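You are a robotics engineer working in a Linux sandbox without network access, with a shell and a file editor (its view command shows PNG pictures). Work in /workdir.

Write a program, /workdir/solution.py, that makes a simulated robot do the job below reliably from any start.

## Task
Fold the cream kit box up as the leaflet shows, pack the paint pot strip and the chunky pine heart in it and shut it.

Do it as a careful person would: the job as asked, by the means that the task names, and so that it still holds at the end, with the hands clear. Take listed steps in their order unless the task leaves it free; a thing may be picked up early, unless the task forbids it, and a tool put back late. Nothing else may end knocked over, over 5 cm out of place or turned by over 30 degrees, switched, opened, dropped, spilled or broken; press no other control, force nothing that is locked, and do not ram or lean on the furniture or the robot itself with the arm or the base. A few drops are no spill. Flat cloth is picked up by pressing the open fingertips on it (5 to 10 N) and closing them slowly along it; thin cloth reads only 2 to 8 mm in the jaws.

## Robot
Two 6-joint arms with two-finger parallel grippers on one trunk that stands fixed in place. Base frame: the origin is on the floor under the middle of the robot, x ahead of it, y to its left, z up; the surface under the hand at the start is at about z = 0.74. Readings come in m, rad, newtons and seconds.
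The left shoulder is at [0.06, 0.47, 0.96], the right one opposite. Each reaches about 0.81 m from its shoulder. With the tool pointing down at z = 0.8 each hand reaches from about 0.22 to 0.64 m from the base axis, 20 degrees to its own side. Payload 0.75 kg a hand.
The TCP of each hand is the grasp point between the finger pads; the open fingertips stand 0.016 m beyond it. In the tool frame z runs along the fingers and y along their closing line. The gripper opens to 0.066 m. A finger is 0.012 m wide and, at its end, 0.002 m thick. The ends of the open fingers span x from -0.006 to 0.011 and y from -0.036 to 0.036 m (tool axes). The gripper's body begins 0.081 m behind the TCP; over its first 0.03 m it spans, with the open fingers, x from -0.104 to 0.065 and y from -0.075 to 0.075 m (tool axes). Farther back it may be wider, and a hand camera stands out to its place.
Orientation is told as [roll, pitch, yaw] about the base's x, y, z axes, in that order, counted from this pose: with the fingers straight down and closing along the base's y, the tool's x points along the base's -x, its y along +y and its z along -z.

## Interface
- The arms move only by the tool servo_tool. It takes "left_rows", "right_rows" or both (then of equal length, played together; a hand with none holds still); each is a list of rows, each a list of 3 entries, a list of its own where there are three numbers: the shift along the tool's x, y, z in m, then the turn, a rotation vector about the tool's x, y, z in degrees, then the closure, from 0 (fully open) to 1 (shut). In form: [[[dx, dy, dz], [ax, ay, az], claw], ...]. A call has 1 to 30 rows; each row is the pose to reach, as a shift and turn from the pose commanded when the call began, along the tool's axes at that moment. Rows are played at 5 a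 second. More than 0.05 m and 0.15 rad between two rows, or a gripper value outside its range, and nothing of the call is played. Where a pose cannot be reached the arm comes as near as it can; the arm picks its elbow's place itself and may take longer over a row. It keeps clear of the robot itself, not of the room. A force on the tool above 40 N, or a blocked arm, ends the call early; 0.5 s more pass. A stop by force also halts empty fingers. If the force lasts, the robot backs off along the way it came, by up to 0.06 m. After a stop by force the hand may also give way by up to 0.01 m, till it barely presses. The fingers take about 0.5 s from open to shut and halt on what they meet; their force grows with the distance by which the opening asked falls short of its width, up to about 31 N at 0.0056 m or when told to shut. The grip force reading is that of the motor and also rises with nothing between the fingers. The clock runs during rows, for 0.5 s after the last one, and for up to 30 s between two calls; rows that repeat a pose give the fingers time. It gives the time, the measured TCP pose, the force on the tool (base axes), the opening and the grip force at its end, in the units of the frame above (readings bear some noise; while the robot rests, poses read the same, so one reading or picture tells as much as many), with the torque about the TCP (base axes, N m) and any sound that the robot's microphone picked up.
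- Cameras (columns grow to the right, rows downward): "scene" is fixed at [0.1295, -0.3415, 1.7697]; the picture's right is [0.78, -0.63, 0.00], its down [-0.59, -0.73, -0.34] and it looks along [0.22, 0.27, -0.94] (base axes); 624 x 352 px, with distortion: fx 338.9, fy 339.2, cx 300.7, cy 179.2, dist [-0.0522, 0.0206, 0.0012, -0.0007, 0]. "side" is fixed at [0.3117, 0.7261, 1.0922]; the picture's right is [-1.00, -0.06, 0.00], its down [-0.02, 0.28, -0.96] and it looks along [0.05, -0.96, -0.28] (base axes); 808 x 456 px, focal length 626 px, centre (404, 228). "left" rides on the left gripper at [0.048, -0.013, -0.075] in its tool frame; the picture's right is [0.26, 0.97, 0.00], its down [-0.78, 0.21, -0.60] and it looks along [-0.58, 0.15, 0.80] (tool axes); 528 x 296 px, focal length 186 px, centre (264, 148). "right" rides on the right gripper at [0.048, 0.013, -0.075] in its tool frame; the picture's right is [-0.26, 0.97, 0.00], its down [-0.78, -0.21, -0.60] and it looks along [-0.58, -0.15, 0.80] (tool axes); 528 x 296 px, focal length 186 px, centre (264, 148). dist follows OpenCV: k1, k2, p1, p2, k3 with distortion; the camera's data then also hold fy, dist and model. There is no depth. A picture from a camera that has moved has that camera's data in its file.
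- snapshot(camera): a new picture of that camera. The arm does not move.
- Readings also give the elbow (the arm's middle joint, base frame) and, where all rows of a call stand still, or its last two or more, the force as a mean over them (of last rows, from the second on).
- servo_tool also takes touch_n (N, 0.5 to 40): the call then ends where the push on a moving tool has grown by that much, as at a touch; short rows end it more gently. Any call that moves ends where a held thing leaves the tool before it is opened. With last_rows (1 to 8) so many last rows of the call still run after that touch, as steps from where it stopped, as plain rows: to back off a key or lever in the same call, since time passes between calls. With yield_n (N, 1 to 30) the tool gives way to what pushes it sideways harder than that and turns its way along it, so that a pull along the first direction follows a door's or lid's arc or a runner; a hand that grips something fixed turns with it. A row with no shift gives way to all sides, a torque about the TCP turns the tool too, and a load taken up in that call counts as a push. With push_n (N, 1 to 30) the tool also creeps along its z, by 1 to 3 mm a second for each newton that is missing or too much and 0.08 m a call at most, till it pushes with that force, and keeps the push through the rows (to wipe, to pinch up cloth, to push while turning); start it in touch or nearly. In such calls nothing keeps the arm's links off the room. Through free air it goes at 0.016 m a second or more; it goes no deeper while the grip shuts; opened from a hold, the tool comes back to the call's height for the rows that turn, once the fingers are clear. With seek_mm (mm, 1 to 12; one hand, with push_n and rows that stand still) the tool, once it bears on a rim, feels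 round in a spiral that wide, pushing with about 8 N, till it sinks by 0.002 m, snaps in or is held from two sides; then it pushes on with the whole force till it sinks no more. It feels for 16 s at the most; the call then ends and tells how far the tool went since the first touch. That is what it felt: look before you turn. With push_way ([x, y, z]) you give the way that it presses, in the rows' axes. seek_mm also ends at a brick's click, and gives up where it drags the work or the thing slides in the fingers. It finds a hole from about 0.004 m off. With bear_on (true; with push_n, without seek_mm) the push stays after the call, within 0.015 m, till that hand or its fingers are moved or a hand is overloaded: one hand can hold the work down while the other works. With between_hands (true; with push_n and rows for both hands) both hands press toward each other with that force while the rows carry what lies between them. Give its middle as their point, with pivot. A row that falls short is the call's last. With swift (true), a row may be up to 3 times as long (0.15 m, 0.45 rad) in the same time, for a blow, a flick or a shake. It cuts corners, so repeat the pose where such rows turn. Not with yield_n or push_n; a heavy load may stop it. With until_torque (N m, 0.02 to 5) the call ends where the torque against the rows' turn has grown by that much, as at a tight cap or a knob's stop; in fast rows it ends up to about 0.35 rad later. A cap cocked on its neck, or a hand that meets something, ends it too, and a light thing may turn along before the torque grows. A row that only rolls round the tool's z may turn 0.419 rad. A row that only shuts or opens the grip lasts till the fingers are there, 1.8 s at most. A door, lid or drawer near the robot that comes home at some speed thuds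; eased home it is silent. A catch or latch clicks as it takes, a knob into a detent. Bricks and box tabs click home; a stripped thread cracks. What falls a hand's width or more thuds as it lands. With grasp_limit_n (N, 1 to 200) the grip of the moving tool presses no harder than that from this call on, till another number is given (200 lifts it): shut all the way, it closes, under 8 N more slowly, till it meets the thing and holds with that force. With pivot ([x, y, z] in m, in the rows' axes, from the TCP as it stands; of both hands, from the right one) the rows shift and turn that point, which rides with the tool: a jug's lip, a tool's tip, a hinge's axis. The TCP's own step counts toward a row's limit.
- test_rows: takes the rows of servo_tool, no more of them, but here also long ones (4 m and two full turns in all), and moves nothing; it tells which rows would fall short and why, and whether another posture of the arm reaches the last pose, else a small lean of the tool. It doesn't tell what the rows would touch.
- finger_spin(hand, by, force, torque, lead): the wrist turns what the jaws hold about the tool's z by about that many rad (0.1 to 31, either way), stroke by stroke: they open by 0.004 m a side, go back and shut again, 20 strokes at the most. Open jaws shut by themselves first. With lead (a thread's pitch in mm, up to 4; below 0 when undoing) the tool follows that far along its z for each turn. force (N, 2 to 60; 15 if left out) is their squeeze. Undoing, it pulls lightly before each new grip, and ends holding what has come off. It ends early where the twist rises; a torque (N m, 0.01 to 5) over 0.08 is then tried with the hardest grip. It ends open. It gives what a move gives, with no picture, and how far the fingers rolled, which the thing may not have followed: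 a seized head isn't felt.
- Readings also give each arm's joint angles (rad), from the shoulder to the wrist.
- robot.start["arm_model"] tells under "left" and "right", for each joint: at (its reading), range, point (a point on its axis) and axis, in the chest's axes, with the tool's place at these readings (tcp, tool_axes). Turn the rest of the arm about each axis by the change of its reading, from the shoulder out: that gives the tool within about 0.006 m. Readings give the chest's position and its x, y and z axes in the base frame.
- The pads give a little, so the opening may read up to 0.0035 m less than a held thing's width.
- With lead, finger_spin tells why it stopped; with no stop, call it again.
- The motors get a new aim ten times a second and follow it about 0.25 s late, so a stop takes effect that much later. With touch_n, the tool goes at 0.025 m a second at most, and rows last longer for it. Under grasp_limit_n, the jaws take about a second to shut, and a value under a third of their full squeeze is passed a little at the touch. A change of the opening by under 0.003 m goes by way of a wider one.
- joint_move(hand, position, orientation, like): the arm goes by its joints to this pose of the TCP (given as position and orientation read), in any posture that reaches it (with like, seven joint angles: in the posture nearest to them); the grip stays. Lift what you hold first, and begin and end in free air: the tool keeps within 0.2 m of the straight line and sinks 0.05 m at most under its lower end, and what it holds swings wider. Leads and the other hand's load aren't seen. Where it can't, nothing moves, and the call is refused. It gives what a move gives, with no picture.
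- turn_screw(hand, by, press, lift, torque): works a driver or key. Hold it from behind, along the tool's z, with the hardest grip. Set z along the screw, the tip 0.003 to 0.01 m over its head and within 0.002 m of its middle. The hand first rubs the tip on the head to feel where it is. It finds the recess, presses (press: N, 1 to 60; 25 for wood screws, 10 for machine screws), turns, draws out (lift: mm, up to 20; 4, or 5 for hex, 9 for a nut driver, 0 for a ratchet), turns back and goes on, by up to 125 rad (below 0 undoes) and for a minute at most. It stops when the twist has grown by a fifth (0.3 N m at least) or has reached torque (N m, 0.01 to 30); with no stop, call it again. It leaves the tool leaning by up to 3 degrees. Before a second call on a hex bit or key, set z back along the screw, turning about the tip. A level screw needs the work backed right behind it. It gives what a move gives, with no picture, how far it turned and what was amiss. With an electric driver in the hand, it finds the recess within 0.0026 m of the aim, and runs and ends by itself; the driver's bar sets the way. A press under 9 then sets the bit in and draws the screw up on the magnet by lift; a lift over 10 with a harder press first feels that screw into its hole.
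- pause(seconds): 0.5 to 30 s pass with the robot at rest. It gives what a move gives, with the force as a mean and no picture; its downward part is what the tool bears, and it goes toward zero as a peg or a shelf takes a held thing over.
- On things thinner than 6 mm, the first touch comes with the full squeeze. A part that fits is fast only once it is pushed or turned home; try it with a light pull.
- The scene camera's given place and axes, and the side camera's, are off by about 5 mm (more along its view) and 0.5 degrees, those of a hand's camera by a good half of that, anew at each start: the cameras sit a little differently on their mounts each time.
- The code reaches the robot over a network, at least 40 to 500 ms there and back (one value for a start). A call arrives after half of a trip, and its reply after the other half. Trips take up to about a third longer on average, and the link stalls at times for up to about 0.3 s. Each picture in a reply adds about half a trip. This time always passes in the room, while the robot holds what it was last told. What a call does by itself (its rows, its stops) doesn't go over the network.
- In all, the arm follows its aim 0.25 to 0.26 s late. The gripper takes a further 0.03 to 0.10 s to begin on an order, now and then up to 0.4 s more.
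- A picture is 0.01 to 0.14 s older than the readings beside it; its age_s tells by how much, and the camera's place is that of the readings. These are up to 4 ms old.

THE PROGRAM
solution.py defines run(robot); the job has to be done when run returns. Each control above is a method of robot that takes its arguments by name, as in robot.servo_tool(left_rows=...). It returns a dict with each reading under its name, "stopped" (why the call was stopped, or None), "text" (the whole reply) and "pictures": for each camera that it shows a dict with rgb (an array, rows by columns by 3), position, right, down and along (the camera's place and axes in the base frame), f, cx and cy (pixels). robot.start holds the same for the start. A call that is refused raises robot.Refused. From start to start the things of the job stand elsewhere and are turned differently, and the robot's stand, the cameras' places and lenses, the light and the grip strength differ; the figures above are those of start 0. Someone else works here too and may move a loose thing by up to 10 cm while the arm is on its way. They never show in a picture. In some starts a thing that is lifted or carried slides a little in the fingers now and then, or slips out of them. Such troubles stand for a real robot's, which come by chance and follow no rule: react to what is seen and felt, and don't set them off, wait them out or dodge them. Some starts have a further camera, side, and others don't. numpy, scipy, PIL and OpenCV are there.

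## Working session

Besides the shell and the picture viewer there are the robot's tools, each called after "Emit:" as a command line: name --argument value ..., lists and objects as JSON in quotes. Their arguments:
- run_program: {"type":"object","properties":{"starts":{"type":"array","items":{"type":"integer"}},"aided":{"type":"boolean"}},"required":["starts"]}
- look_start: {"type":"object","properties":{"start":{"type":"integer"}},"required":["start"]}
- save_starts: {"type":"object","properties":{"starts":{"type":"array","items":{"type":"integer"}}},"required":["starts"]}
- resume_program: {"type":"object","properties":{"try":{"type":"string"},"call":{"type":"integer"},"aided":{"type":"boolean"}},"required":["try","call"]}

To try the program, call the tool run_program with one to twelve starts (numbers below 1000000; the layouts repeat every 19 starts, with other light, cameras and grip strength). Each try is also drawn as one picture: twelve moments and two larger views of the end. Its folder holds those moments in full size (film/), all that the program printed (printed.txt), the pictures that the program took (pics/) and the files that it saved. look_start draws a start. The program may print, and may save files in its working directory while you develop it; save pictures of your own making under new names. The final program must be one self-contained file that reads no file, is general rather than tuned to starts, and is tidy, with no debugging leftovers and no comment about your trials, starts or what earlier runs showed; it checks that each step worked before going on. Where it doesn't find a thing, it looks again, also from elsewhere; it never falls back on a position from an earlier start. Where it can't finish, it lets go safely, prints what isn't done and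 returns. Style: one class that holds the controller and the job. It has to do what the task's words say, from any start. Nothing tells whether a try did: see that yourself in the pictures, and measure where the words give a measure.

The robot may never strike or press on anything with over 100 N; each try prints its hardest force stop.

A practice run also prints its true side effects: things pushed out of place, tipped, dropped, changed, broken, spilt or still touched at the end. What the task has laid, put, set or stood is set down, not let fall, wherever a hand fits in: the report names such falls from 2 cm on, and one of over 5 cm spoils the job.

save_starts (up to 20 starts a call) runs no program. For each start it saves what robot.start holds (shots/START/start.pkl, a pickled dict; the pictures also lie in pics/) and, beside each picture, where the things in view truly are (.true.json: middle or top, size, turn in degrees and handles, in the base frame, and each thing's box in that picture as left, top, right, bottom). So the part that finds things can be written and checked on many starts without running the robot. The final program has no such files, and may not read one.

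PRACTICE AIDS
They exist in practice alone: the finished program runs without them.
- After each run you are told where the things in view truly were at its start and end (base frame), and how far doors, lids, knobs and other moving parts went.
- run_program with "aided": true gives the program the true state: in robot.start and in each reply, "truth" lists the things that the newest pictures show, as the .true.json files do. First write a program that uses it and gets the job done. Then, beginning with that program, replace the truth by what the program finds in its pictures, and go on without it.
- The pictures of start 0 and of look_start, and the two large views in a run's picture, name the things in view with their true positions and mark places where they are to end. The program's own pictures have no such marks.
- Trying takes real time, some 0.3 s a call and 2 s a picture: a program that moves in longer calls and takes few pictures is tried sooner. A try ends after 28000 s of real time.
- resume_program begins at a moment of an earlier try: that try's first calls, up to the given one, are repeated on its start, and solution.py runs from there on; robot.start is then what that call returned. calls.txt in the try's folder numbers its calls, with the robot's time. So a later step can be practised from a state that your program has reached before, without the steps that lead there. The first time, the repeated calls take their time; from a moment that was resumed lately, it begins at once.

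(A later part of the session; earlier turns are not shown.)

```bash
cd /workdir && cat src/a_head.py && cat dv.py && cat full.py && cat build.sh && cat sm.sh
```

```text
"""Folds the cream kit box as its leaflet shows, packs the paint pot strip and the pine heart in it and shuts it."""
import re
from types import SimpleNamespace

import cv2
import numpy as np
from scipy.spatial.transform import Rotation

X, Y, Z = np.eye(3)
HANDS = ("left", "right")
SIDE = {"left": 1, "right": -1}
OTHER = {"left": "right", "right": "left"}
TABLE = 0.74
CARD = 0.002
TABLE_FRICTION = 0.5

JOINTS = [0, 1, 3, 4, 5, 6]
DOWN = np.diag([-1.0, 1.0, -1.0])
TIP = np.array([0.003, 0, 0.0175])
SLACK = np.zeros(6)
# Of each joint: its play, and how far it gives per N m under a load on the tool and under the arm's own weight.
PLAY = np.radians([0.14, 0.8, 0.48, 0.1, 0.22, 0.2])
GIVE = np.radians([0.85, 0.25, 0.22, 0.6, 0.4, 1.2])
SAG = np.radians(0.128)
# How far an arm's readings may be off: six joints, its stand, and the shift and turn of the camera on its mount.
DOUBT = np.r_[np.radians([1, 1, 1, 2, 3, 5]), [0.004] * 3, [0.003] * 3, [0.005] * 3]
# In the tool frame: an open finger's outline (up its ridge, across its end, down its pad) and the corners of the gripper's body.
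FINGER = np.array([[12.27, 42.02, -4], [8.38, 32.78, 16], [-1.63, 32.64, 16], [-8.19, 34.28, -4]]) / 1000
BODY = np.array([[x, y, z] for x in (-0.104, 0.065) for y in (-0.075, 0.075) for z in (-0.081, -0.111)])
# Poses that turn every joint while the camera sees the blank: spin, lean, pitch, x, y toward the own side, height.
SIGHTS = [(0, 0, -20, 0.30, 0, 0.16), (60, 20, 0, 0.34, 0.02, 0.12), (95, 0, 20, 0.38, 0.10, 0.10), (105, 25, 0, 0.35, 0.03, 0.11),
          (-60, 10, 0, 0.31, 0.12, 0.12), (-90, 30, -10, 0.33, 0, 0.09), (0, 30, 10, 0.33, 0, 0.09)]

# The blank in mm (x to the box's right, y toward its lid). Of each panel: its parent, a point of its crease, the way
# from the crease into the panel, and its outline (the right half of those in the middle).
MIDDLE = {
    "floor": (None, (0, 0), (0, 1), [(76.2, -80.6), (76.2, 80.6)]),
    "front": ("floor", (0, -80.6), (0, -1), [(76, -80.6), (76, -133)]),
    "ridge": ("front", (0, -133), (0, -1), [(76, -133), (73, -138.9)]),
    "inner": ("ridge", (0, -138.9), (0, -1), [(73.2, -138.9), (70.7, -191), (61, -191), (61, -193), (25, -193), (25, -191)]),
    "back": ("floor", (0, 80.6), (0, 1), [(76, 80.6), (76, 133.1)]),
    "lid": ("back", (0, 133.1), (0, 1), [(76, 133.1), (72, 138), (72, 279), (72, 286.2)]),
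    "flap": ("lid", (0, 286.2), (0, 1), [(67.5, 286.2), (56.5, 330)])}
PAIRED = {
    "side": ("floor", (76.2, 0), (1, 0), [(76.2, -77.4), (129, -77.4), (129, 77.4), (76.2, 77.4)]),
    "front ear": ("side", (103, -77.7), (0, -1), [(78, -77.7), (78, -136.1), (117.8, -136.1), (127.5, -116.6), (127.5, -77.7)]),
    "back ear": ("side", (103, 77.7), (0, 1), [(78, 77.7), (78, 136.1), (117.8, 136.1), (127.5, 116.6), (127.5, 77.7)]),
    "wing": ("lid", (72, 210), (1, 0), [(72, 138), (84, 141), (100, 156), (110.6, 173), (117.3, 189), (117.3, 262.3), (72, 279.4)])}
# From the crease to the free edge, of the panels that are picked up off the table.
LENGTH = {"left side": 52.8, "right side": 52.8, "inner": 52.1, "flap": 43.8}
# Where the box is worked on (x, y, yaw): within reach of both hands, off the robot's stand and the back of the table.
FAR_SIDE_PLACE = (0.318, -0.03, 179)
NEAR_SIDE_PLACE = (0.372, -0.03, 178)
WORK_PLACE = (0.35, -0.015, 180)
# The table is kept clear for that up to this x and y.
WORK_ROOM = (0.5, 0.22)


def sind(degrees):
    return np.sin(np.radians(degrees))


def cosd(degrees):
    return np.cos(np.radians(degrees))


def unit(v):
    return np.asarray(v, float) / np.linalg.norm(v)


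def turn(w):
    """The rotation matrix of a rotation vector."""
    return cv2.Rodrigues(np.asarray(w, float))[0]


def about(axis, degrees):
    return turn(unit(axis) * np.radians(degrees))


def rotvec(R):
    return Rotation.from_matrix(R).as_rotvec()


def facing(hand, spin=0, lean=0, pitch=0):
    """Tool axes: spun so that the camera is toward the other hand at 90, the wrist leaning to its own side and back."""
    return about(Y, -pitch) @ about(X, -SIDE[hand] * lean) @ about(Z, SIDE[hand] * spin) @ DOWN


def overbend(rest):
    """How far a hand has to bend a crease for it to spring back to this angle."""
    return 14 + rest / 0.6


def drawing():
    """Every panel of the blank in metres, with points along its edges and their outward normals."""
    listed = {name: (parent, at, way, half + [(-x, y) for x, y in half[::-1]], 1) for name, (parent, at, way, half) in MIDDLE.items()}
    for name, (parent, at, way, outline) in PAIRED.items():
        for side, sign in (("right", 1), ("left", -1)):
            listed[f"{side} {name}"] = parent if parent in MIDDLE else f"{side} {parent}", at, way, outline, sign
    panels = {}
    for name, (parent, at, way, outline, sign) in listed.items():
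        corners = np.array([(sign * x, y, 0) for x, y in outline]) / 1000
        way = np.array([sign * way[0], way[1], 0.0])
        winding = np.sign(cv2.contourArea(np.float32(corners[:, :2] * 1000), True))
        edge = [(a + unit(b - a) * t, winding * np.cross(unit(b - a), Z)) for a, b in zip(corners, np.roll(corners, -1, 0))
                for t in np.arange(0.003, np.linalg.norm(b - a) - 0.0025, 0.004)]
        panels[name] = SimpleNamespace(parent=parent, at=np.array([sign * at[0], at[1], 0]) / 1000, way=way, axis=np.cross(way, Z),
                                       corners=corners, points=np.array(edge)[:, 0], normals=np.array(edge)[:, 1])
    return panels


PANELS = drawing()


def frames(box):
    """The turn and shift that take each panel from the flat drawing to the base frame."""
    placed = {"floor": (turn(Z * np.radians(box["yaw"])), np.array([box["x"], box["y"], TABLE + CARD / 2]))}
    for name, panel in PANELS.items():
        if panel.parent:
            R, t = placed[panel.parent]
            folded = R @ turn(panel.axis * np.radians(box[name]))
            placed[name] = folded, t + (R - folded) @ panel.at
    return placed


def flat_blank(x, y, yaw):
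    return {"x": x, "y": y, "yaw": yaw, **{name: 0.0 for name, panel in PANELS.items() if panel.parent}}


def blank_rim():
    """Points on the upper side of the flat blank's cut edges, and their outward normals."""
    points, normals = [np.vstack([getattr(panel, key) for panel in PANELS.values()]) for key in ("points", "normals")]
    free = [all(cv2.pointPolygonTest(np.float32(panel.corners[:, :2]), (float(x), float(y)), False) < 0 for panel in PANELS.values())
            for x, y, _ in points + 0.004 * normals]
    return points[free] + Z * CARD / 2, normals[free]


RIM, RIM_NORMALS = blank_rim()


def arc(x, y, radius, first, last, bright=-1):
    """Points on an arc in mm, each with the way toward its brighter side: inward, or outward with bright 1."""
    way = np.array([(cosd(angle), sind(angle)) for angle in np.linspace(first, last, 16)])
    return np.c_[[x, y] + radius * way, bright * way]


def heart_outline():
    lobe = arc(13.8, 10, 15, -43, 150)
    half = np.vstack([lobe, np.linspace(np.r_[1.5, -23.5, lobe[0, 2:]], lobe[0], 10, endpoint=False)])
    return np.vstack([half, half * [-1, 1, -1, 1]])


# Of each thing, in mm: the edges of its top, its height, the mix of colours in which they show best, the grips on it
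# (x, y, heading of the closing line, how awkward that is), its width in them, and its place in the box.
THINGS = {
    "paint pot strip": SimpleNamespace(
        edges=np.vstack([arc(x, 0, radius, 0, 337.5, bright) for x in (-42, -14, 14, 42) for radius, bright in ((13, -1), (9.3, 1))]),
        height=24, colours=(0.3, 0.3, 0.4), wooden=False, width=25, packed=(0, 30, 90),
        grips=[(x, 0, 90 + by, abs(by) + abs(x)) for x in (0, -28, 28, -42, 42) for by in (0, -15, 15, -30, 30)]),
    "pine heart": SimpleNamespace(
        edges=heart_outline(), height=20, colours=(1, 0, 0), wooden=True, width=49, packed=(0, -22, 0),
        grips=[(-7, 2.9, -46.2, 0), (7, 2.9, 46.2, 0)])}


def view_of(picture):
    """A picture's colours as logarithms, with its lens and the place and axes of its camera."""
    axes = Rotation.from_matrix(np.array([picture["right"], picture["down"], picture["along"]]).T).as_matrix()
    return SimpleNamespace(lens=picture, log=np.log(picture["rgb"].astype(np.float32) + 8), at=np.array(picture["position"]), axes=axes)


def project(view, points, nudge=np.zeros(6)):
    """The pixels of these points, with the camera shifted and turned by the nudge."""
    seen = (points - view.at - nudge[:3]) @ (turn(nudge[3:]) @ view.axes)
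    depth = np.where(seen[..., 2] > 0.01, seen[..., 2], 1e-4)
    x, y = np.clip(seen[..., 0] / depth, -2.5, 2.5), np.clip(seen[..., 1] / depth, -2.5, 2.5)
    lens = view.lens
    k1, k2, p1, p2, k3 = lens.get("dist", np.zeros(5))
    r = x * x + y * y
    swell = 1 + r * (k1 + r * (k2 + r * k3))
    x, y = x * swell + 2 * p1 * x * y + p2 * (r + 2 * x * x), y * swell + p1 * (r + 2 * y * y) + 2 * p2 * x * y
    return np.stack([lens["cx"] + lens["f"] * x, lens["cy"] + lens.get("fy", lens["f"]) * y], -1) - 0.5


def sample(image, pixels, beyond=2):
    pixels = np.float32(pixels)
    return cv2.remap(image, pixels[..., 0], pixels[..., 1], cv2.INTER_LINEAR, borderValue=(beyond,) * 3)


def level_grid(xs, ys, z):
    return np.stack(np.broadcast_arrays(xs, ys[:, None], z), -1)


def wood_in(view):
    """Tells for each pixel whether it has the colour of the table."""
    log = cv2.GaussianBlur(view.log, (0, 0), 1)
    light, pale = log.mean(2), log[..., 2] - log[..., 0]
    pale = pale - np.percentile(pale[light >= min(np.log(90), np.median(light))], 12)
    return np.float32((light > np.log(60)) & (pale > -0.3) & (pale < 0.27))


def slopes_of(function, at, step):
    value = function(at)
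    return value, np.array([function(at + by) - value for by in step * np.eye(len(at))]).T / step


import pickle, numpy as np, os, glob, sys, time, traceback
from sol import *
import sol
np.set_printoptions(suppress=True,linewidth=200)
def mm(v): return np.round(np.array(v)*1000,1)
NAME={'right side':'right side','left side':'left side','right front ear':'right front ear','left front ear':'left front ear','right back ear':'right back ear','left back ear':'left back ear','front wall':'front','wall top':'ridge','inner wall':'inner','back wall':'back','lid':'lid','right lid wing':'right wing','left lid wing':'left wing','lid flap':'flap'}
def short(n): return n if ' ' not in n else n[0].upper()+n.split()[1][0]
def records(path):
    with open(path,'rb') as f:
        while True:
            try: yield pickle.load(f)
            except EOFError: return
def rundir(run): return '/workdir/runs/'+run if isinstance(run,str) and '_' in run else glob.glob(f'/workdir/runs/{int(run):03d}_*')[0]
class Dev(BoxPacker):
    calls=0; quiet=False
    def note(s,*a):
        if s.quiet: return
        with open('log.txt','a') as f: print(f"[{s.calls} {s.now.get('t'):.0f}]",*a,file=f)
    def call(s,name,**k):
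        s.calls+=1
        try: r=super().call(name,**k)
        except RuntimeError as e: s.note('REFUSED',str(e)[:200]); raise
        for key in r:
            if not key.startswith(('left_','right_','chest','left joints','right joints')) and key not in('t','text','stopped','truth','pictures','taken','stops so far'): s.note('REPLY',key[:30],str(r[key])[:70],s.where())
        if name=='snapshot':
            with open('pics.pkl','ab') as f: pickle.dump(dict(call=s.calls,cam=k['camera'],pic=r['pictures'][k['camera']],state=s.dump(),where=s.where()),f)
        return r
    def where(s):
        fs=[f for f in traceback.extract_stack() if f.filename.endswith('sol.py') and f.name not in('call','play','move','snapshot','look','run','go')]
        return '>'.join(f.name for f in fs[-3:])+(f':{fs[-1].lineno}' if fs else '')
    def truth(s): return {t['name'].replace('cream kit box ',''):t for t in s.now.get('truth',[])}
    def true_angles(s): t=s.truth(); return {v:t[k]['now'] for k,v in NAME.items() if k in t}
    def angles(s):
        b=s.truth().get('cream kit box',{})
        return ' '.join(f"{short(k)}={v:.0f}" for k,v in s.true_angles().items() if abs(v)>0.6)+(f" box={b['centre'][0]*1000:.0f},{b['centre'][1]*1000:.0f},{b['yaw']%360:.0f}" if b else '')+(f" tilt={b.get('tilt')}" if b.get('tilt') else '')
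    def offs(s):
        b=s.truth().get('cream kit box')
        return np.round([1000*(s.box['x']-b['centre'][0]),1000*(s.box['y']-b['centre'][1]),(s.box['yaw']-b['yaw']+180)%360-180]).astype(int) if b else None
    def track(s,views,doubts):
        prior=dict(s.box); t0=time.process_time(); r=super().track(views,doubts); t=s.true_angles()
        with open('tracks.pkl','ab') as f: pickle.dump(dict(call=s.calls,views=[dict(lens=v.lens,at=v.at,axes=v.axes) for v in views],doubts=doubts,prior=prior,box=dict(s.box),true=t,tbox=s.truth().get('cream kit box'),where=s.where()),f)
        s.note('see',s.where().split('>check')[0].split('>')[-1],f"{s.box['x']*1000:.0f},{s.box['y']*1000:.0f},{s.box['yaw']:.0f}",'off',s.offs(),' '.join(f"{short(k)}={s.box[k]:.0f}/{t.get(k,np.nan):.0f}" for k in PANELS if k in doubts or (k in t and abs(t[k]-s.box[k])>5)),r if r is not None else '')
        return r
    def calibrate(s):
        f=super().calibrate(); s.note('cal',' '.join(f"{x[0][0]}{v:.1f}" for x,v in zip(s.sights,f)),'off',s.offs())
        for h in HANDS: s.note(' ',h[0],np.round(s.arm[h].error*np.r_[[57.3]*6,[1000]*6,[57.3]*3],1).tolist())
        return f
    tries=4
    def attempt(s,step,panels):
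        def logged():
            s.note('== STEP',step.__name__)
            try: step()
            except RuntimeError as e:
                s.note('FAILED',str(e)[:80],'@',[f"{f.name}:{f.lineno}" for f in traceback.extract_tb(e.__traceback__)[1:]][-4:],s.angles()); s.tries-=1
                if s.tries<=0: s.shot('left','right','scene'); raise SystemError
                raise
            s.note('== DONE',step.__name__,s.angles(),f'cpu {time.process_time():.0f}')
            if step.__name__==getattr(s,'until',None): s.shot('scene'); raise SystemError
        return super().attempt(logged,panels)
    def tt(s,name):
        return [t for n,t in s.truth().items() if name in n]
    def spy(s,view,name,middle,reach):
        r=super().spy(view,name,middle,reach); t=s.tt(name)
        s.note('spy',name[:5],f'{s.fit:.2f}',None if r is None else np.round(r*[1000,1000,1]),*([mm(t[0]['centre']),t[0]['yaw']%360,t[0].get('tilt')] if t else [])); return r
    def match_thing(s,*a):
        r=super().match_thing(*a); s.fit=r[1]; return r
    def carry(s,name,hand,grip,poses):
        s.note('carry',name[:5],hand,'tilt',grip.tilt,'head',round(grip.heading-grip.place[2])%360,'to',mm(poses[-1][0]),f'cpu {time.process_time():.0f}'); return super().carry(name,hand,grip,poses)
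    def go_on(s,first=0):
        steps=[(s.learn_arms,[]),(s.park,[]),(s.lay_out,[]),(s.fold_sides,['left side','right side']),(s.fold_ears,[n for n in PANELS if 'ear' in n]),(s.fold_front,['front','ridge','inner']),(s.fold_lid,['back','lid','left wing','right wing','flap']),(s.pack,['back','lid']),(s.shut,['back','lid','flap'])]
        try:
            for st,p in steps[[x[0].__name__ for x in steps].index(first):]:
                if s.attempt(st,p): break
        except SystemError: pass
    def run(s):
        try: super().run()
        except SystemError: pass
        except Exception: s.note('CRASH',traceback.format_exc()[-600:])
    def shot(s,*cams):
        for c in cams: s.call('snapshot',camera=c)
    def stat(s,tag,hand):
        p,R=s.tip(hand); a,Ra=s.aimed(hand); B,o=frames(s.box)['floor']; o=o-0.001*Z
        s.note(tag,hand[0],'tip',mm(B.T@(p-o)),'lag',mm(B.T@(p-a)),'F',np.round(B.T@s.now[hand+'_wrist_force']),'op',mm(s.now[hand+'_opening']),s.now[hand+'_grip_force'],s.angles())
    def dump(s):
        d={k:v for k,v in s.__dict__.items() if k not in('robot','scene','close_view') and not callable(v)}; d['now']={k:v for k,v in s.now.items() if k not in('pictures','text','arm_model')}
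        return d
    def play(s,routes,**k):
        with open('states.pkl','ab') as f: pickle.dump(s.dump(),f)
        try: return super().play(routes,**k)
        except RuntimeError as e: s.note('TROUBLE',str(e)[:90],s.where()); raise
        finally:
            if s.box:
                for h in routes:
                    p,R=s.tip(h); a=s.aimed(h)[0]; B,o=frames(s.box)['floor']
                    with open('moves.txt','a') as f: print(s.calls,s.where().split('>')[-1],h[0],mm(B.T@(p-o+0.001*Z)),'lag',mm(B.T@(p-a)),'F',np.round(B.T@s.now[h+'_wrist_force']),'op',mm(s.now[h+'_opening']),s.now[h+'_grip_force'],'|',s.angles(),file=f)
    @classmethod
    def restore(cls,robot,run,call):
        s=cls.__new__(cls); s.__dict__.update([d for d in records(rundir(run)+'/states.pkl') if d.get('calls',0)==call][0])
        s.robot=robot; s.now.update(robot.start); s.scene=s.close_view=None; return s
def offline(rec):
    s=Dev.__new__(Dev); s.__dict__.update(rec['state']); s.quiet=True; v=view_of(rec['pic'])
    if rec['cam'] in HANDS: v.q=s.joints(rec['cam']); v.at,v.axes=s.camera(rec['cam'],v.q,s.arm[rec['cam']].error)
    return s,v
import sys; sys.path.insert(0,'/workdir')
from dv import *
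def run(robot):
    s=Dev(robot); s.tries=6; s.run()
#!/bin/bash
cd /workdir; cat src/[a-z]_*.py > sol.py; python3 -c "import sol" && wc -l sol.py
#!/bin/bash
# sm.sh run : troubles and end state of each start
for d in runs/$1_*; do echo "## ${d#runs/} $(tail -2 $d/printed.txt | cut -c1-160) $(grep '== DONE' $d/log.txt | grep -v lambda | tail -1 | sed -E 's/ (R|L)[sfb]=[0-9]+//g; s/== DONE //')"; grep -E "FAILED|CRASH|TROUBLE|REFUSED" $d/log.txt | sed -E "s/'//g" | cut -c1-240; done
```

```bash
cd /workdir && cat src/b_motion.py src/c_see.py
```

```text
class BoxPacker:
    """Moves the two soft arms, follows the box and the things through the hands' cameras, and does the job.

    A way is (place between the fingertips, tool axes, closure, wrench that the tool exerts); what is None or left
    out stays as it is. A step that goes wrong raises RuntimeError and is taken up again after a new look.
    """

    def __init__(self, robot):
        self.robot = robot
        self.now = dict(robot.start)
        self.arm = {}
        for hand in HANDS:
            model, chest = robot.start["arm_model"][hand], np.array(robot.start["chest position"])
            at = np.array(model["at"])[JOINTS]
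            self.arm[hand] = SimpleNamespace(
                at=at, range=np.array(model["range"])[JOINTS], points=np.array(model["point"])[JOINTS] + chest,
                axes=[unit(model["axis"][joint]) for joint in JOINTS], tcp=np.array(model["tcp"]) + chest,
                tool=Rotation.from_matrix(np.array(model["tool_axes"]).T).as_matrix(), error=np.zeros(15), claw=0.0)
            self.rest(hand, self.reading(hand), at)
        self.box = None
        self.lays, self.sights = [], []
        self.things, self.held = {}, None
        self.scene = self.close_view = None
        self.clicked = False
        self.random = np.random.default_rng(0)

    # ---- The arms ----

    def chain(self, hand, q):
        """The tool's place and axes, and a point and the axis of each joint, at these joint angles."""
        arm = self.arm[hand]
        R, t, points, axes = np.eye(3), np.zeros(3), [], []
        for point, axis, angle in zip(arm.points, arm.axes, q - arm.at):
            points.append(R @ point + t)
            axes.append(R @ axis)
            R = R @ turn(axis * angle)
            t = points[-1] - R @ point
        return R @ arm.tcp + t, R @ arm.tool, np.array(points), np.array(axes)

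    def inverse(self, hand, p, R, q):
        """The joint angles near q that bring the tool to a pose, and by how much they miss it."""
        low, high = self.arm[hand].range.T
        for _ in range(40):
            at, tool, points, axes = self.chain(hand, q)
            miss = np.r_[p - at, 0.2 * rotvec(R @ tool.T)]
            if np.linalg.norm(miss) < 2e-5:
                break
            J = np.hstack([np.cross(axes, at - points), 0.2 * axes]).T
            step = np.linalg.solve(J.T @ J + 2e-5 * np.eye(6), J.T @ miss)
            q = np.clip(q + step * min(1, 0.3 / np.abs(step).max()), low + 0.02, high - 0.02)
        return q, np.linalg.norm(miss)

    def sag(self, hand, q):
        """How far the arm's own weight bends each joint."""
        p, R, points, axes = self.chain(hand, q)
        loads = [(1, 0.8, 0.3 * points[1] + 0.7 * points[2]), (2, 0.35, (points[2] + points[3]) / 2),
                 (3, 0.4, (points[3] + points[4]) / 2), (5, 0.67, p - 0.118 * R[:, 2])]
        return SAG * sum((np.arange(6) <= link) * (np.cross(at - points, -9.81 * kg * Z) * axes).sum(1) for link, kg, at in loads)

    def reading(self, hand):
        return np.array(self.now[hand + "_position"]), Rotation.from_euler("xyz", self.now[hand + "_orientation"]).as_matrix() @ DOWN

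    def joints(self, hand):
        return self.inverse(hand, *self.reading(hand), np.array(self.now[hand + "_joint angles"])[JOINTS])[0]

    def opening(self, hand):
        return 1000 * self.now[hand + "_opening"]

    def tip(self, hand, q=None):
        """The true place between the fingertips and the tool's axes, now or at these joint readings."""
        error = self.arm[hand].error
        p, R = self.chain(hand, (self.joints(hand) if q is None else q) + error[:6])[:2]
        return p + R @ TIP + error[6:9], R

    def aimed(self, hand):
        return self.tip(hand, self.arm[hand].aim)

    def lag(self, hand):
        return self.tip(hand)[0] - self.aimed(hand)[0]

    def solve(self, hand, p, R, q):
        error = self.arm[hand].error
        q, miss = self.inverse(hand, p - R @ TIP - error[6:9], R, q + error[:6])
        return q - error[:6], miss

    def stand_room(self, hand, q):
        """How far the gripper's body is from where the robot keeps it off its own stand."""
        p, R = self.chain(hand, q)[:2]
        corners = p + BODY @ R.T
        return np.maximum(corners[:, 0] - 0.18, corners[:, 2] - 0.88).min()

    def posture(self, hand, ways):
        """The joint angles at the first of these poses from which the arm gets through all of them best, and the strain."""
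        shoulder, (p, R) = self.arm[hand].points[0], ways[0][:2]
        waist = -SIDE[hand] * np.arctan2(p[1] - shoulder[1], p[0] - shoulder[0])
        found = []
        for roll in (-2, 0, 2):
            first, miss = self.solve(hand, p, R, np.array([waist, 0.4, 1.7, 0, 0.9, roll]))
            if any(abs(first - other).max() < 0.1 for other, _ in found):
                continue
            q, strain = first, 0.3 * abs(first[3]) + 0.1 * abs(first[5])
            for way in ways:
                last, (q, miss) = q, self.solve(hand, *way[:2], q)
                strain += 1000 * miss + 0.1 * abs(q - last).max() + 10 * max(abs(q[5]) - 2.9, 0) + 300 * max(-self.stand_room(hand, q), 0)
            found.append((first, strain))
        return min(found, key=lambda pair: pair[1])

    def route(self, hand, ways, step=0.03, swing=0.1, pace=0.34):
        """Rows (joint angles, closure, wrench) along straight legs, at most so far, so much turned and shut a row."""
        arm = self.arm[hand]
        q, claw, load = arm.aim, arm.claw, arm.load
        p, R = self.aimed(hand)
        rows = []
        for way in ways:
            p1, R1, claw1, load1 = [old if new is None else new for new, old in zip((*way, None, None, None), (p, R, claw, load))]
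            spin = rotvec(R.T @ R1)
            n = int(max(np.linalg.norm(p1 - p) / step, np.linalg.norm(spin) / swing, abs(claw1 - claw) / pace,
                        np.linalg.norm(load1 - load) / 8) + 0.999) or 1
            for t in np.arange(1, n + 1) / n:
                q, miss = self.solve(hand, p + (p1 - p) * t, R @ turn(spin * t), q)
                if miss > 0.006:
                    raise RuntimeError(f"a pose is out of the {hand} arm's reach")
                rows.append((q, claw + (claw1 - claw) * t, load + (load1 - load) * t))
            p, R, claw, load = np.array(p1), R1, claw1, load1
        if claw != arm.claw and len(rows) > 1:
            # The fingers answer sooner than the arm, so they are told one row later.
            claws = [arm.claw] + [row[1] for row in rows]
            rows = [(q, claw, load) for (q, _, load), claw in zip(rows + rows[-1:], claws)]
        return rows

    def headroom(self, hand):
        """The height at which a hand passes over its part of the box."""
        if not self.box:
            return TABLE + 0.15
        placed = frames(self.box)
        corners = np.vstack([PANELS[name].corners @ R.T + t for name, (R, t) in placed.items()])
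        R, t = placed["floor"]
        own = (corners - t) @ R[:, 1] * SIDE[hand] < 0.085
        return max(TABLE + 0.09, corners[own, 2].max() + 0.035)

    def travel(self, hand, ways):
        """Rows that take a hand up, across by its joints and down to the first of the poses, in a posture fit for all."""
        (goal, axes, claw), (p, R), low = ways[0][:3], self.aimed(hand), self.headroom(hand)
        self.arm[hand].trim = 0.0
        rows = self.route(hand, [(np.r_[p[:2], max(p[2], low)], R, None, SLACK)], 0.04)
        over = np.r_[goal[:2], max(goal[2], low)]
        start, (end, miss) = rows[-1][0], self.solve(hand, over, axes, self.posture(hand, ways)[0])
        if miss > 0.02:
            raise RuntimeError(f"a place is out of the {hand} arm's reach")
        n = int(max(np.linalg.norm(over - p) / 0.04, abs(end - start).max() / 0.13, 2)) + 1
        for t in np.arange(1, n + 1) / n:
            q = start + (end - start) * t
            at, tool = self.tip(hand, q)
            if at[2] < low:
                q = self.solve(hand, np.r_[at[:2], low], tool, q)[0]
            rows.append((q, self.arm[hand].claw + (claw - self.arm[hand].claw) * t, SLACK))
        n = int((over[2] - goal[2]) / 0.025) + 1
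        for t in np.arange(1, n + 1) / n:
            rows.append((self.solve(hand, over + (goal - over) * t, axes, rows[-1][0])[0], claw, SLACK))
        return rows

    def command(self, hand, q, claw, load):
        """The pose to ask for, so that the soft arm gets to q and pushes with the wrench there."""
        arm = self.arm[hand]
        p, R, points, axes = self.chain(hand, q)
        bent = q + GIVE * (np.hstack([np.cross(axes, p + R @ TIP - points), axes]) @ load)
        arm.lead = np.clip(arm.lead + 4 * (bent - arm.bent), -PLAY, PLAY)
        arm.aim, arm.bent, arm.claw, arm.load = q, bent, claw, load
        p, R = self.chain(hand, bent + arm.lead - self.sag(hand, q))[:2]
        return p + arm.trim * Z, R, claw

    def rest(self, hand, pose, q):
        arm = self.arm[hand]
        arm.sent, arm.aim, arm.bent, arm.lead, arm.load, arm.trim = pose, q, q, np.zeros(6), SLACK, 0.0

    def call(self, name, **arguments):
        try:
            reply = getattr(self.robot, name)(**arguments)
        except self.robot.Refused as refusal:
            raise RuntimeError(f"{name} was refused: {refusal}")
        self.now.update(reply)
        self.clicked |= "click" in str(reply.get("heard"))
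        return reply

    def play(self, routes, **options):
        """Plays the rows of one hand or of both together, in as many calls as they need."""
        last = {hand: (*self.arm[hand].sent, self.arm[hand].claw) for hand in routes}
        steps = [{hand: self.command(hand, *rows[min(i, len(rows) - 1)]) for hand, rows in routes.items()}
                 for i in range(max(map(len, routes.values())))]
        while steps:
            sent, call = [], {}
            while steps and len(sent) < 30:
                legs = {hand: (steps[0][hand][0] - p, rotvec(R.T @ steps[0][hand][1])) for hand, (p, R, _) in last.items()}
                parts = int(max(max(np.linalg.norm(shift) / 0.049, np.linalg.norm(spin) / 0.148) for shift, spin in legs.values())) + 1
                last = steps.pop(0) if parts == 1 else {
                    hand: (p + legs[hand][0] / parts, R @ turn(legs[hand][1] / parts), claw + (steps[0][hand][2] - claw) / parts)
                    for hand, (p, R, claw) in last.items()}
                sent.append(last)
            for hand in routes:
                p0, R0 = self.arm[hand].sent
                call[hand + "_rows"] = [[(R0.T @ (p - p0)).tolist(), np.degrees(rotvec(R0.T @ R)).tolist(), float(np.clip(claw, 0, 1))]
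                                        for p, R, claw in [step[hand] for step in sent]]
            reply = self.call("servo_tool", **call, **options)
            for hand in routes:
                self.arm[hand].sent = last[hand][:2]
            row = re.search(r"stopped in row (\d+)", reply["text"])
            if row and "held thing" in reply["text"] and not self.held:
                # Card that springs out of the fingers stops both arms where they are; they take up their pushes and rows again.
                for hand, arm in self.arm.items():
                    arm.sent = self.borne(hand)
                for hand, arm in self.arm.items():
                    if hand not in routes and arm.load.any():
                        self.play({hand: [(arm.aim, arm.claw, arm.load)] * 2})
                steps = sent[int(row[1]) - 1:] + steps
                last = {hand: (*self.arm[hand].sent, steps[0][hand][2]) for hand in routes}
            elif reply["stopped"]:
                for hand in HANDS:
                    self.rest(hand, self.borne(hand), self.joints(hand))
                raise RuntimeError(f"the arm was stopped: {reply['stopped']}")
            elif any("out of reach" in key for key in reply):
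                for hand in routes:
                    self.settle(hand)
                raise RuntimeError("the arm fell short of a pose")

    def borne(self, hand):
        """The pose to ask for, so that the arm just bears its own weight where it is."""
        q = self.joints(hand)
        return self.chain(hand, q - self.sag(hand, q))[:2]

    def settle(self, hand):
        """Tells the arm to stay where it is, so that the commanded pose is known."""
        q, (p, R) = self.joints(hand), self.borne(hand)
        self.rest(hand, (p, R), q)
        self.call("joint_move", hand=hand, position=p.tolist(), like=np.insert(q, 2, 0).tolist(),
                  orientation=Rotation.from_matrix(R @ DOWN).as_euler("xyz").tolist())

    def wait(self, seconds):
        self.call("pause", seconds=seconds)

    def move(self, hand, *ways, step=0.03, swing=0.1, pace=0.34, **options):
        self.play({hand: self.route(hand, ways, step, swing, pace)}, **options)

    def go(self, hand, *ways):
        self.play({hand: self.travel(hand, ways)})

    def aside(self, *hands):
        self.play({hand: self.travel(hand, [(np.array([0.3, 0.4 * SIDE[hand], 0.98]), facing(hand, 20), 0)]) for hand in hands})

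    def level(self, hand):
        """Makes up, till the hand travels on, for how far it hangs below its aim in free air."""
        self.arm[hand].trim += np.clip(-self.lag(hand)[2], -0.006, 0.006)

    def press(self, hand, force):
        """From just above a surface, presses on it with this force and no more."""
        p, R = self.aimed(hand)
        self.move(hand, (p, R, None, np.r_[-4 * Z, 0, 0, 0]))
        p[2] = self.tip(hand)[0][2]
        self.move(hand, (p, R, None, np.r_[-force * Z, 0, 0, 0]))

    def hold_down(self, hand, at, R, claw, force):
        """Sets both fingertips on the card and presses."""
        at = at + Z * 0.005 * abs(R[2, 0])
        self.go(hand, (at + 0.03 * Z, R, claw))
        self.level(hand)
        self.move(hand, (at,), step=0.008)
        self.press(hand, force)

    def let_up(self, hand, by=0.04):
        p = self.aimed(hand)[0]
        self.move(hand, (p + 0.002 * Z, None, None, SLACK), (p + 0.012 * Z,), (p + by * Z,))

    # ---- The cameras, and the errors of the arms ----

    def camera(self, hand, q, error):
        p, R = self.chain(hand, q + error[:6])[:2]
        at, axes = self.arm[hand].mount
        return p + error[6:9] + R @ (at + error[9:12]), R @ turn(error[12:]) @ axes

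    def snapshot(self, camera):
        return view_of(self.call("snapshot", camera=camera)["pictures"][camera])

    def look(self, hand):
        view = self.snapshot(hand)
        view.q = self.joints(hand)
        view.at, view.axes = self.camera(hand, view.q, self.arm[hand].error)
        return view

    def vantage(self, hand, target, R, distance):
        """The way from which a hand's camera has the target in the part of its picture that the fingers leave free."""
        return target + R @ (TIP - self.arm[hand].mount[0] - distance * np.array([-0.3, 0, 0.95])), R, 0

    def find_fingers(self, hand):
        """Finds how the camera sits on its mount from where the open fingers show in its picture."""
        arm, view, (p, R) = self.arm[hand], view_of(self.robot.start["pictures"][hand]), self.reading(hand)
        arm.mount = view.at, view.axes = R.T @ (view.at - p), R.T @ view.axes
        grey, by, prior = view.lens["rgb"].astype(np.float32).mean(2), np.zeros(6), np.diag(1 / DOUBT[9:] ** 2)
        ends = np.array([finger[k:k + 2] for finger in (FINGER, FINGER[::-1] * [1, -1, 1]) for k in range(3)])
        points = (ends[:, :1] + np.linspace(0.15, 0.85, 10)[:, None] * (ends[:, 1:] - ends[:, :1])).reshape(-1, 3)
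        for reach in (16, 10, 6, 3, 2, 2):
            along = np.repeat(project(view, ends[:, 1], by) - project(view, ends[:, 0], by), 10, 0)
            across = along[:, ::-1] * [-1, 1] / np.linalg.norm(along, axis=1, keepdims=True)
            at, steps = project(view, points, by), np.arange(-reach - 2, reach + 2.01, 0.25)
            across *= np.sign(across[15] @ (at[15] - at[5] / 2 - at[25] / 2))
            line = sample(grey, at[:, None] + steps[:, None] * across[:, None], 0)
            rise = np.maximum(line[:, 4:] - line[:, :-4], 0) * (line[:, :-4] < 90)
            rise *= abs(np.arange(rise.shape[1]) - rise.argmax(1)[:, None]) <= 6
            pixels = at + across * (rise @ steps[2:-2] / (rise.sum(1) + 1e-9))[:, None]
            for _ in range(3):
                miss, slopes = slopes_of(lambda by: ((project(view, points, by) - pixels) * across).sum(1), by, 1e-5)
                weighted = slopes * ((rise.max(1) > 15) / (0.4 + (miss / max(0.8, reach / 3)) ** 2))[:, None]
                by = by - np.linalg.solve(weighted.T @ slopes + prior, weighted.T @ miss + prior @ by)
        arm.error[9:] = by
        arm.fingers = by, np.linalg.cholesky(weighted.T @ slopes + prior).T

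    def match_blank(self, view, near=None, within=0.07):
        """Lays the flat drawing over the table as the view shows it; gives the best place, or None."""
        cell = 0.004
        xs, ys = np.arange(-0.1, 1.0, cell), np.arange(-0.9, 0.7, cell)
        colour = sample(view.log, project(view, level_grid(xs, ys, TABLE)))
        pale, lit = colour[..., 2] - colour[..., 0], colour.mean(-1) > np.log(80)
        ahead = np.outer(abs(ys + 0.1) < 0.5, abs(xs - 0.4) < 0.2)
        if (lit & ahead).sum() < 500:
            return None
        wood = np.percentile(pale[lit & ahead], 20)
        card = np.float32(np.where(lit, np.clip((pale - wood - 0.17) / 0.1, -1, 1), 0))
        best, most = None, 0.08
        for yaw in near["yaw"] + np.arange(-10, 11, 2.0) if near else np.arange(0, 360, 3.0):
            shape = np.zeros((185, 185), np.uint8)
            for panel in PANELS.values():
                cv2.fillPoly(shape, [np.int32(16 * (92 + panel.corners @ about(Z, yaw)[:2].T / cell))], 1, shift=4)
            shape = np.float32(cv2.morphologyEx(shape, cv2.MORPH_CLOSE, np.ones((3, 3))))
            rim = shape - cv2.blur(shape, (9, 9))
            score = cv2.filter2D(card, -1, rim / abs(rim).sum(), borderType=cv2.BORDER_CONSTANT)
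            score *= np.hypot(xs - near["x"], ys[:, None] - near["y"]) < within if near else ahead
            row, column = np.unravel_index(score.argmax(), score.shape)
            if score.max() > most:
                best, most = flat_blank(xs[column], ys[row], yaw), score.max()
        return best

    def find_rim(self, view, reach):
        """Looks across the blank's rim, up to so many pixels off, for the step from card to wood.

        Gives the points found, their pixels, the ways across, and how many points could have been found."""
        R, t = frames(self.box)["floor"]
        at, ahead, out = [project(view, (RIM + 0.001 * way) @ R.T + t) for way in (0, np.cross(Z, RIM_NORMALS), RIM_NORMALS)]
        along = (ahead - at) / (np.linalg.norm(ahead - at, axis=1, keepdims=True) + 1e-9)
        across = along[:, ::-1] * [-1, 1]
        across *= np.sign(((out - at) * across).sum(1, keepdims=True))
        steps = np.arange(-reach - 3, reach + 3.01, 0.5)
        line = np.mean([sample(view.log, at[:, None] + steps[:, None] * across[:, None] + k * along[:, None]) for k in (-1.2, 0, 1.2)], 0)
        sums = np.cumsum(np.pad(line, ((0, 0), (1, 0), (0, 0))), 1)
        drop = (2 * sums[:, 4:-4] - sums[:, :-8] - sums[:, 8:]) / 4
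        steps = steps[3:-4] + 0.25
        dark = cv2.blur(np.float32(line.mean(-1) < np.log(70)), (15, 1))[:, 3:-4] > 0.25
        strength = np.where(dark, 0, drop[..., 2] - drop[..., 0])
        best = np.clip(strength.argmax(1), 1, len(steps) - 2)
        a, b, c = [strength[np.arange(len(at)), best + k] for k in (-1, 0, 1)]
        offset = steps[best] + 0.25 * np.clip((a - c) / np.minimum(a - 2 * b + c, -1e-6), -2, 2)
        good = (b > 0.07) & (abs(offset) < reach)
        return RIM[good] @ R.T + t, (at + offset[:, None] * across)[good], across[good], (~dark[:, len(steps) // 2]).sum()

    def sight(self, hand):
        """Finds the flat blank in a hand's picture and keeps where that puts the camera, as seen from the blank."""
        view = self.look(hand)
        seen = self.match_blank(view, self.box)
        if not seen:
            return False
        (R, t), (seen_axes, seen_at) = frames(self.box)["floor"], frames(seen)["floor"]
        view.at, view.axes = R @ seen_axes.T @ (view.at - seen_at) + t, R @ seen_axes.T @ view.axes
        for reach in (12, 8, 5, 3, 2):
            points, pixels, across, expected = self.find_rim(view, reach)
            if len(points) < 30:
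                return False
            for _ in range(4):
                miss, slopes = slopes_of(lambda by: ((project(view, points, by) - pixels) * across).sum(1), np.zeros(6), 1e-5)
                weighted = slopes / (1 + (miss / max(0.4, reach / 5)) ** 2)[:, None]
                by = -np.linalg.solve(weighted.T @ slopes + reach * np.diag([3e3] * 3 + [1e2] * 3), weighted.T @ miss)
                view.at, view.axes = view.at + by[:3], turn(by[3:]) @ view.axes
        if (abs(miss) < 1).sum() < 0.6 * expected:
            return False
        spread = np.linalg.inv(weighted.T @ slopes + np.eye(6)) + np.diag([0.0003] * 3 + [0.001] * 3) ** 2
        weight = np.linalg.cholesky(np.linalg.inv(spread)).T
        self.sights.append((hand, len(self.lays) - 1, view.q, R.T @ (view.at - t), R.T @ view.axes, weight))
        return True

    def calibrate(self):
        """Fits the errors of both arms and the places where the blank lay to all sights; tells how badly each sight fits."""
        def misses(guess):
            errors = dict(zip(HANDS, guess[:30].reshape(2, 15) * DOUBT))
            out = [guess[:30]] + [self.arm[hand].fingers[1] @ (errors[hand][9:] - self.arm[hand].fingers[0]) for hand in HANDS]
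            for hand, lay, q, at, axes, weight in self.sights:
                x, y, yaw = guess[30:].reshape(-1, 3)[lay]
                (p, lens), R = self.camera(hand, q, errors[hand]), about(Z, yaw)
                out.append(weight @ np.r_[p - [x / 100, y / 100, TABLE + CARD / 2] - R @ at, rotvec(lens @ (R @ axes).T)])
            return np.concatenate(out)

        guess = np.concatenate([self.arm[hand].error / DOUBT for hand in HANDS] + [np.multiply(lay, [100, 100, 1]) for lay in self.lays])
        for limit in (1e3, 1e3, 6, 3, 3):
            miss, slopes = slopes_of(misses, guess, 1e-4)
            weighted = slopes / (1 + (miss / limit) ** 2)[:, None]
            guess -= np.linalg.solve(weighted.T @ slopes + 1e-6 * np.eye(len(guess)), weighted.T @ miss)
        for hand, error in zip(HANDS, guess[:30].reshape(2, 15) * DOUBT):
            self.arm[hand].error = error
        self.lays = list(guess[30:].reshape(-1, 3) / [100, 100, 1])
        self.box = flat_blank(*self.lays[-1])
        return np.sqrt((misses(guess)[42:].reshape(-1, 6) ** 2).mean(1))

    def study(self, poses, higher):
        """Looks at the flat blank from these poses of each hand, to learn where it lies and how far the readings are off."""
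        before = self.lays, self.sights, [self.arm[hand].error for hand in HANDS]
        self.lays, self.sights = self.lays + [(self.box["x"], self.box["y"], self.box["yaw"])], list(self.sights)
        for hand, y in (("right", self.box["y"] - 0.06), ("left", max(self.box["y"] + 0.1, 0.02))):
            self.aside(OTHER[hand])
            for spin, lean, pitch, x, out, z in poses:
                way = np.array([x, y + SIDE[hand] * out, TABLE + z + higher]), facing(hand, spin, lean, pitch), 0
                if self.posture(hand, [way])[1] < 1:
                    self.go(hand, way)
                    self.sight(hand)
        fits = self.calibrate()
        good = [sight[0] for sight, fit in zip(self.sights, fits) if fit < 5 and sight[1] == len(self.lays) - 1]
        if min(map(good.count, HANDS)) < len(poses) // 2 or (fits > 8).sum() > 1:
            self.lays, self.sights, (self.arm["left"].error, self.arm["right"].error) = before
            raise RuntimeError("the looks at the blank don't agree")

    # ---- Following the box ----

    def render(self, view, placed):
        """Paints the box as a hand's view would show it: 1 on card, 2 on its edges."""
        image, shapes = np.zeros(view.log.shape[:2], np.uint8), []
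        for name, (R, t) in placed.items():
            seen = (PANELS[name].corners @ R.T + t - view.at) @ view.axes
            middle, depth = (seen.max(0) + seen.min(0)) / 2, seen[:, 2] - 0.02
            if depth.min() < 0:
                cut = []
                for a, b, da, db in zip(seen, np.roll(seen, -1, 0), depth, np.roll(depth, -1)):
                    cut += [a] * int(da > 0) + [a + (b - a) * da / (da - db + 1e-12)] * int(da * db < 0)
                seen = np.array(cut)
            if len(seen):
                pixels = seen[:, :2] / seen[:, 2:] * view.lens["f"] + [view.lens["cx"] - 0.5, view.lens["cy"] - 0.5]
                shapes.append((9 if name == "floor" else middle @ middle, [np.int32(16 * pixels)]))
        for _, shape in sorted(shapes, key=lambda pair: -pair[0]):
            cv2.fillPoly(image, shape, 1, shift=4)
            cv2.polylines(image, shape, True, 2, shift=4)
        return image

    def weigh(self, view, box):
        """Gives each pixel its evidence for showing card, and for showing an edge; the dark grippers tell nothing."""
        log = cv2.GaussianBlur(view.log, (0, 0), 0.7)
        light, pale = log.mean(2), log[..., 2] - log[..., 0]
        lit = light >= min(np.log(80), np.median(light))
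        on = (self.render(view, frames(box)) == 1) & lit
        on = on if on.sum() > 200 else lit
        dark = light < np.percentile(light[on], 70) - 1.05
        seen = cv2.dilate(cv2.morphologyEx(np.uint8(dark), cv2.MORPH_OPEN, np.ones((7, 7))), np.ones((7, 7))) == 0
        hue = pale - 0.18 * light
        hue -= np.clip(np.median(hue[on]), *np.percentile(hue[lit], 10) + np.array([0.21, 0.28]))
        view.card = np.float32(np.clip(np.minimum(hue + 0.13, 0.1 - hue) / 0.05, -1, 1) * ~dark * seen)
        steep = sum(weight * cv2.Sobel(image, -1, k, 1 - k) ** 2 for image, weight in ((light, 1), (pale, 2)) for k in (0, 1)) / 64
        steep = cv2.GaussianBlur(steep / (steep + 0.05 ** 2), (0, 0), 1)
        view.edge = np.float32(6 * (steep - cv2.GaussianBlur(steep, (0, 0), 6)) * seen - view.card / 2)

    def track(self, views, doubts):
        """Searches the named measures of the box, each doubted by so much, for the painting that fits the views best."""
        keys, scale, n = list(doubts), np.array(list(doubts.values())), len(doubts)

        def state(guess):
            return {**self.box, **{key: self.box[key] + by for key, by in zip(keys, guess * scale)}}

        def merit(guess):
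            placed, total = frames(state(guess)), -40 * guess @ guess
            for view in views:
                image = self.render(view, placed)
                total += cv2.mean(view.card, image)[0] * cv2.countNonZero(image) + view.edge[image == 2].sum()
            return total

        def scan(guess):
            """Swings each panel through its range: alone, and with the next panel turning back by as much."""
            for i in np.flatnonzero(scale > 4):
                borne = np.array([key in PANELS and PANELS[key].parent == keys[i] for key in keys]) * scale[i] / scale
                for way in [np.eye(n)[i], np.eye(n)[i] - borne][:1 + borne.any()]:
                    guess = max([guess] + [guess + way * (by - guess[i]) for by in np.arange(-3, 3, 2 / scale[i])], key=merit)
            return guess

        best = np.zeros(n)
        for width, crowd in ((1, 20), (0.3, 8)):
            for view in views:
                self.weigh(view, state(best))
            middle, spread = scan(best), width ** 2 * np.eye(n)
            best = middle
            for generation in range(7):
                tries = self.random.multivariate_normal(middle, spread, n * (crowd if generation < 2 else 8))
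                fittest = np.array(sorted(tries, key=merit)[-2 * n:])
                middle, spread = fittest.mean(0), 0.3 * spread + 0.7 * (fittest - middle).T @ (fittest - middle) / len(fittest)
            best = max((middle, best), key=merit)
        self.box = state(best)

    def check(self, *hands, moved=0.004, **angles):
        """Looks with these hands where the box is and how the named panels stand, doubting each by so many degrees."""
        self.track([self.look(hand) for hand in hands], {"x": moved, "y": moved, "yaw": 200 * moved, **angles})

    def overlook(self, hand):
        """The way from which a hand sees the whole box from its own side."""
        distance = 0.28 + 1.15 * max(self.headroom(hand) - TABLE - 0.16, 0)
        return self.vantage(hand, self.spot(0, 20 - 60 * SIDE[hand]), facing(hand, 0, 25), distance)

    def survey(self, moved=0.006, **angles):
        """Looks at the box from both sides."""
        self.play({hand: self.travel(hand, [self.overlook(hand)]) for hand in HANDS})
        self.check(*HANDS, moved=moved, **angles)

    def spot(self, x, y, z=0):
        """The place of a point given in mm along the box's floor and above it."""
        R, t = frames(self.box)["floor"]
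        return t + R @ np.array([x, y, z + 1]) / 1000

    def upright(self, hand, spin=0, lean=0, pitch=0):
        return about(Z, self.box["yaw"] - 180) @ facing(hand, spin, lean, pitch)
```

```bash
cd /workdir && ls runs/095_start117 runs/095_start117/pics | head -50; head -60 runs/095_start117/log.txt | cut -c1-200
```

```text
runs/095_start117:
calls.txt
film
film.png
log.txt
moves.txt
pics
pics.pkl
printed.txt
solution.py
states.pkl

runs/095_start117/pics:
000_left.json
000_left.png
000_right.json
000_right.png
000_scene.json
000_scene.png
000_side.json
000_side.png
004_scene.json
004_scene.png
007_right.json
007_right.png
010_right.json
010_right.png
012_right.json
012_right.png
015_right.json
015_right.png
018_right.json
018_right.png
022_left.json
022_left.png
024_left.json
024_left.png
027_left.json
027_left.png
029_left.json
029_left.png
032_left.json
032_left.png
035_scene.json
035_scene.png
037_scene.json
037_scene.png
039_left.json
039_left.png
042_scene.json
[2 2] == STEP learn_arms
[26 46] cal r0.4 r0.4 r0.8 r0.7 r0.7 l1.0 l0.8 l1.4 l1.1 off [7 1 0]
[26 46]   l [-0.7, 0.3, 0.2, -0.8, -0.8, 0.0, 0.8, -2.0, 2.4, -2.3, -2.8, 1.5, -0.0, 0.3, -0.3]
[26 46]   r [0.3, 0.1, 0.2, -1.2, -2.9, 1.4, -0.8, 2.0, 1.4, 1.8, -0.2, -3.4, -0.1, -0.1, 0.2]
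[26 46] == DONE learn_arms  box=311,-225,156 cpu 3
[28 48] == STEP park
[33 57] spy paint 0.98 [323. 100.  32.] [315.  99. 752.] 211.0 0
[37 66] spy pine  0.94 [583. -67. 274.] [576. -69. 750.] 276.0 0
[40 73] spy paint 0.97 [323. 100.  32.] [315.  99. 752.] 211.0 0
[42 78] carry paint left tilt 0 head 90 to [350. 220. 746.] cpu 6
[44 82] spy paint 0.96 [323. 102.  32.] [315.  99. 752.] 211.0 0
[52 98] spy paint 0.99 [347. 220.   2.] [342. 218. 752.] 182.0 0
[54 102] carry paint left tilt 0 head 90 to [290. 180. 746.] cpu 7
[56 105] spy paint 0.97 [347. 221.   2.] [342. 218. 752.] 182.0 0
[64 121] spy paint 0.99 [289. 180.   0.] [282. 179. 752.] 180.0 0
[66 125] carry paint left tilt 0 head 90 to [350. 220. 746.] cpu 8
[68 128] spy paint 0.97 [289. 181.   0.] [282. 179. 752.] 180.0 0
[76 142] spy paint 0.99 [348. 222.   0.] [343. 220. 752.] 179.0 0
[78 146] carry paint left tilt 8 head 90 to [289.  180.  746.7] cpu 9
[80 149] spy paint 0.95 [349. 223.  -2.] [343. 220. 752.] 179.0 0
[88 164] spy paint 0.98 [291. 181.   0.] [285. 179. 752.] 179.0 0
[90 168] carry paint left tilt 0 head 90 to [350. 220. 746.] cpu 10
[92 171] spy paint 0.98 [291. 181.   0.] [285. 179. 752.] 179.0 0
[100 187] spy paint 0.99 [352. 223. 178.] [346. 221. 752.] 177.0 0
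[102 191] carry paint left tilt 0 head 90 to [310. 180. 746.] cpu 11
[104 198] spy paint 1.00 [351. 223. 178.] [346. 221. 752.] 177.0 0
[110 211] FAILED the paint pot strip is still in the way @ ['park:978']  box=311,-225,156
[116 218] == STEP park
[119 223] spy paint 0.99 [312. 181.   0.] [306. 179. 752.] 180.0 0
[122 230] spy pine  0.92 [583. -67. 274.] [576. -69. 750.] 276.0 0
[125 236] spy paint 0.99 [312. 181.   0.] [306. 179. 752.] 180.0 0
[127 240] carry paint left tilt 0 head 270 to [350. 220. 746.] cpu 13
[130 252] spy paint 0.97 [311. 181.   0.] [306. 179. 752.] 180.0 0
[138 270] spy paint 0.99 [350. 224.  -2.] [345. 220. 752.] 179.0 0
[140 274] carry paint left tilt 0 head 270 to [310. 180. 746.] cpu 14
[142 281] spy paint 0.95 [350. 223.  -2.] [345. 220. 752.] 179.0 0
[150 298] spy paint 0.98 [310. 180.   0.] [304. 179. 752.] 179.0 0
[152 302] carry paint left tilt 0 head 270 to [350. 220. 746.] cpu 16
[155 314] spy paint 0.98 [309. 180.   0.] [304. 179. 752.] 179.0 0
[163 332] spy paint 0.98 [352. 222.  -2.] [347. 220. 752.] 179.0 0
[165 336] carry paint left tilt 0 head 270 to [310. 180. 746.] cpu 17
[167 343] spy paint 0.95 [352. 222.  -2.] [347. 220. 752.] 179.0 0
[175 362] spy paint 0.98 [313. 182.   0.] [306. 181. 752.] 180.0 0
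[177 366] carry paint left tilt 0 head 270 to [350. 220. 746.] cpu 18
[180 378] spy paint 0.98 [312. 182.   0.] [306. 181. 752.] 180.0 0
[188 395] spy paint 0.99 [351. 221.  -2.] [346. 219. 752.] 178.0 0
[190 398] carry paint left tilt 8 head 90 to [289.  180.  746.7] cpu 19
[192 401] spy paint 0.98 [351. 222.  -2.] [346. 219. 752.] 178.0 0
[198 414] FAILED the paint pot strip is still in the way @ ['park:978']  box=311,-225,156
[204 421] == STEP park
[207 424] spy paint 0.99 [288. 184.   2.] [281. 183. 752.] 181.0 0
[210 431] spy pine  0.93 [583. -68. 276.] [576. -69. 750.] 276.0 0
[213 438] spy paint 0.99 [287. 184.   0.] [281. 183. 752.] 181.0 0
[215 442] carry paint left tilt 0 head 90 to [350. 220. 746.] cpu 21
[217 445] spy paint 0.95 [287. 185.   0.] [281. 183. 752.] 181.0 0
[225 460] spy paint 0.99 [350. 221.  -2.] [345. 218. 752.] 177.0 0
[227 464] carry paint left tilt 8 head 90 to [289.  180.  746.7] cpu 22
[229 468] spy paint 1.00 [350. 222. 178.] [345. 218. 752.] 177.0 0
[237 482] spy paint 1.00 [291. 182.   0.] [285. 181. 752.] 179.0 0
[239 486] carry paint left tilt 0 head 90 to [350. 220. 746.] cpu 23
```

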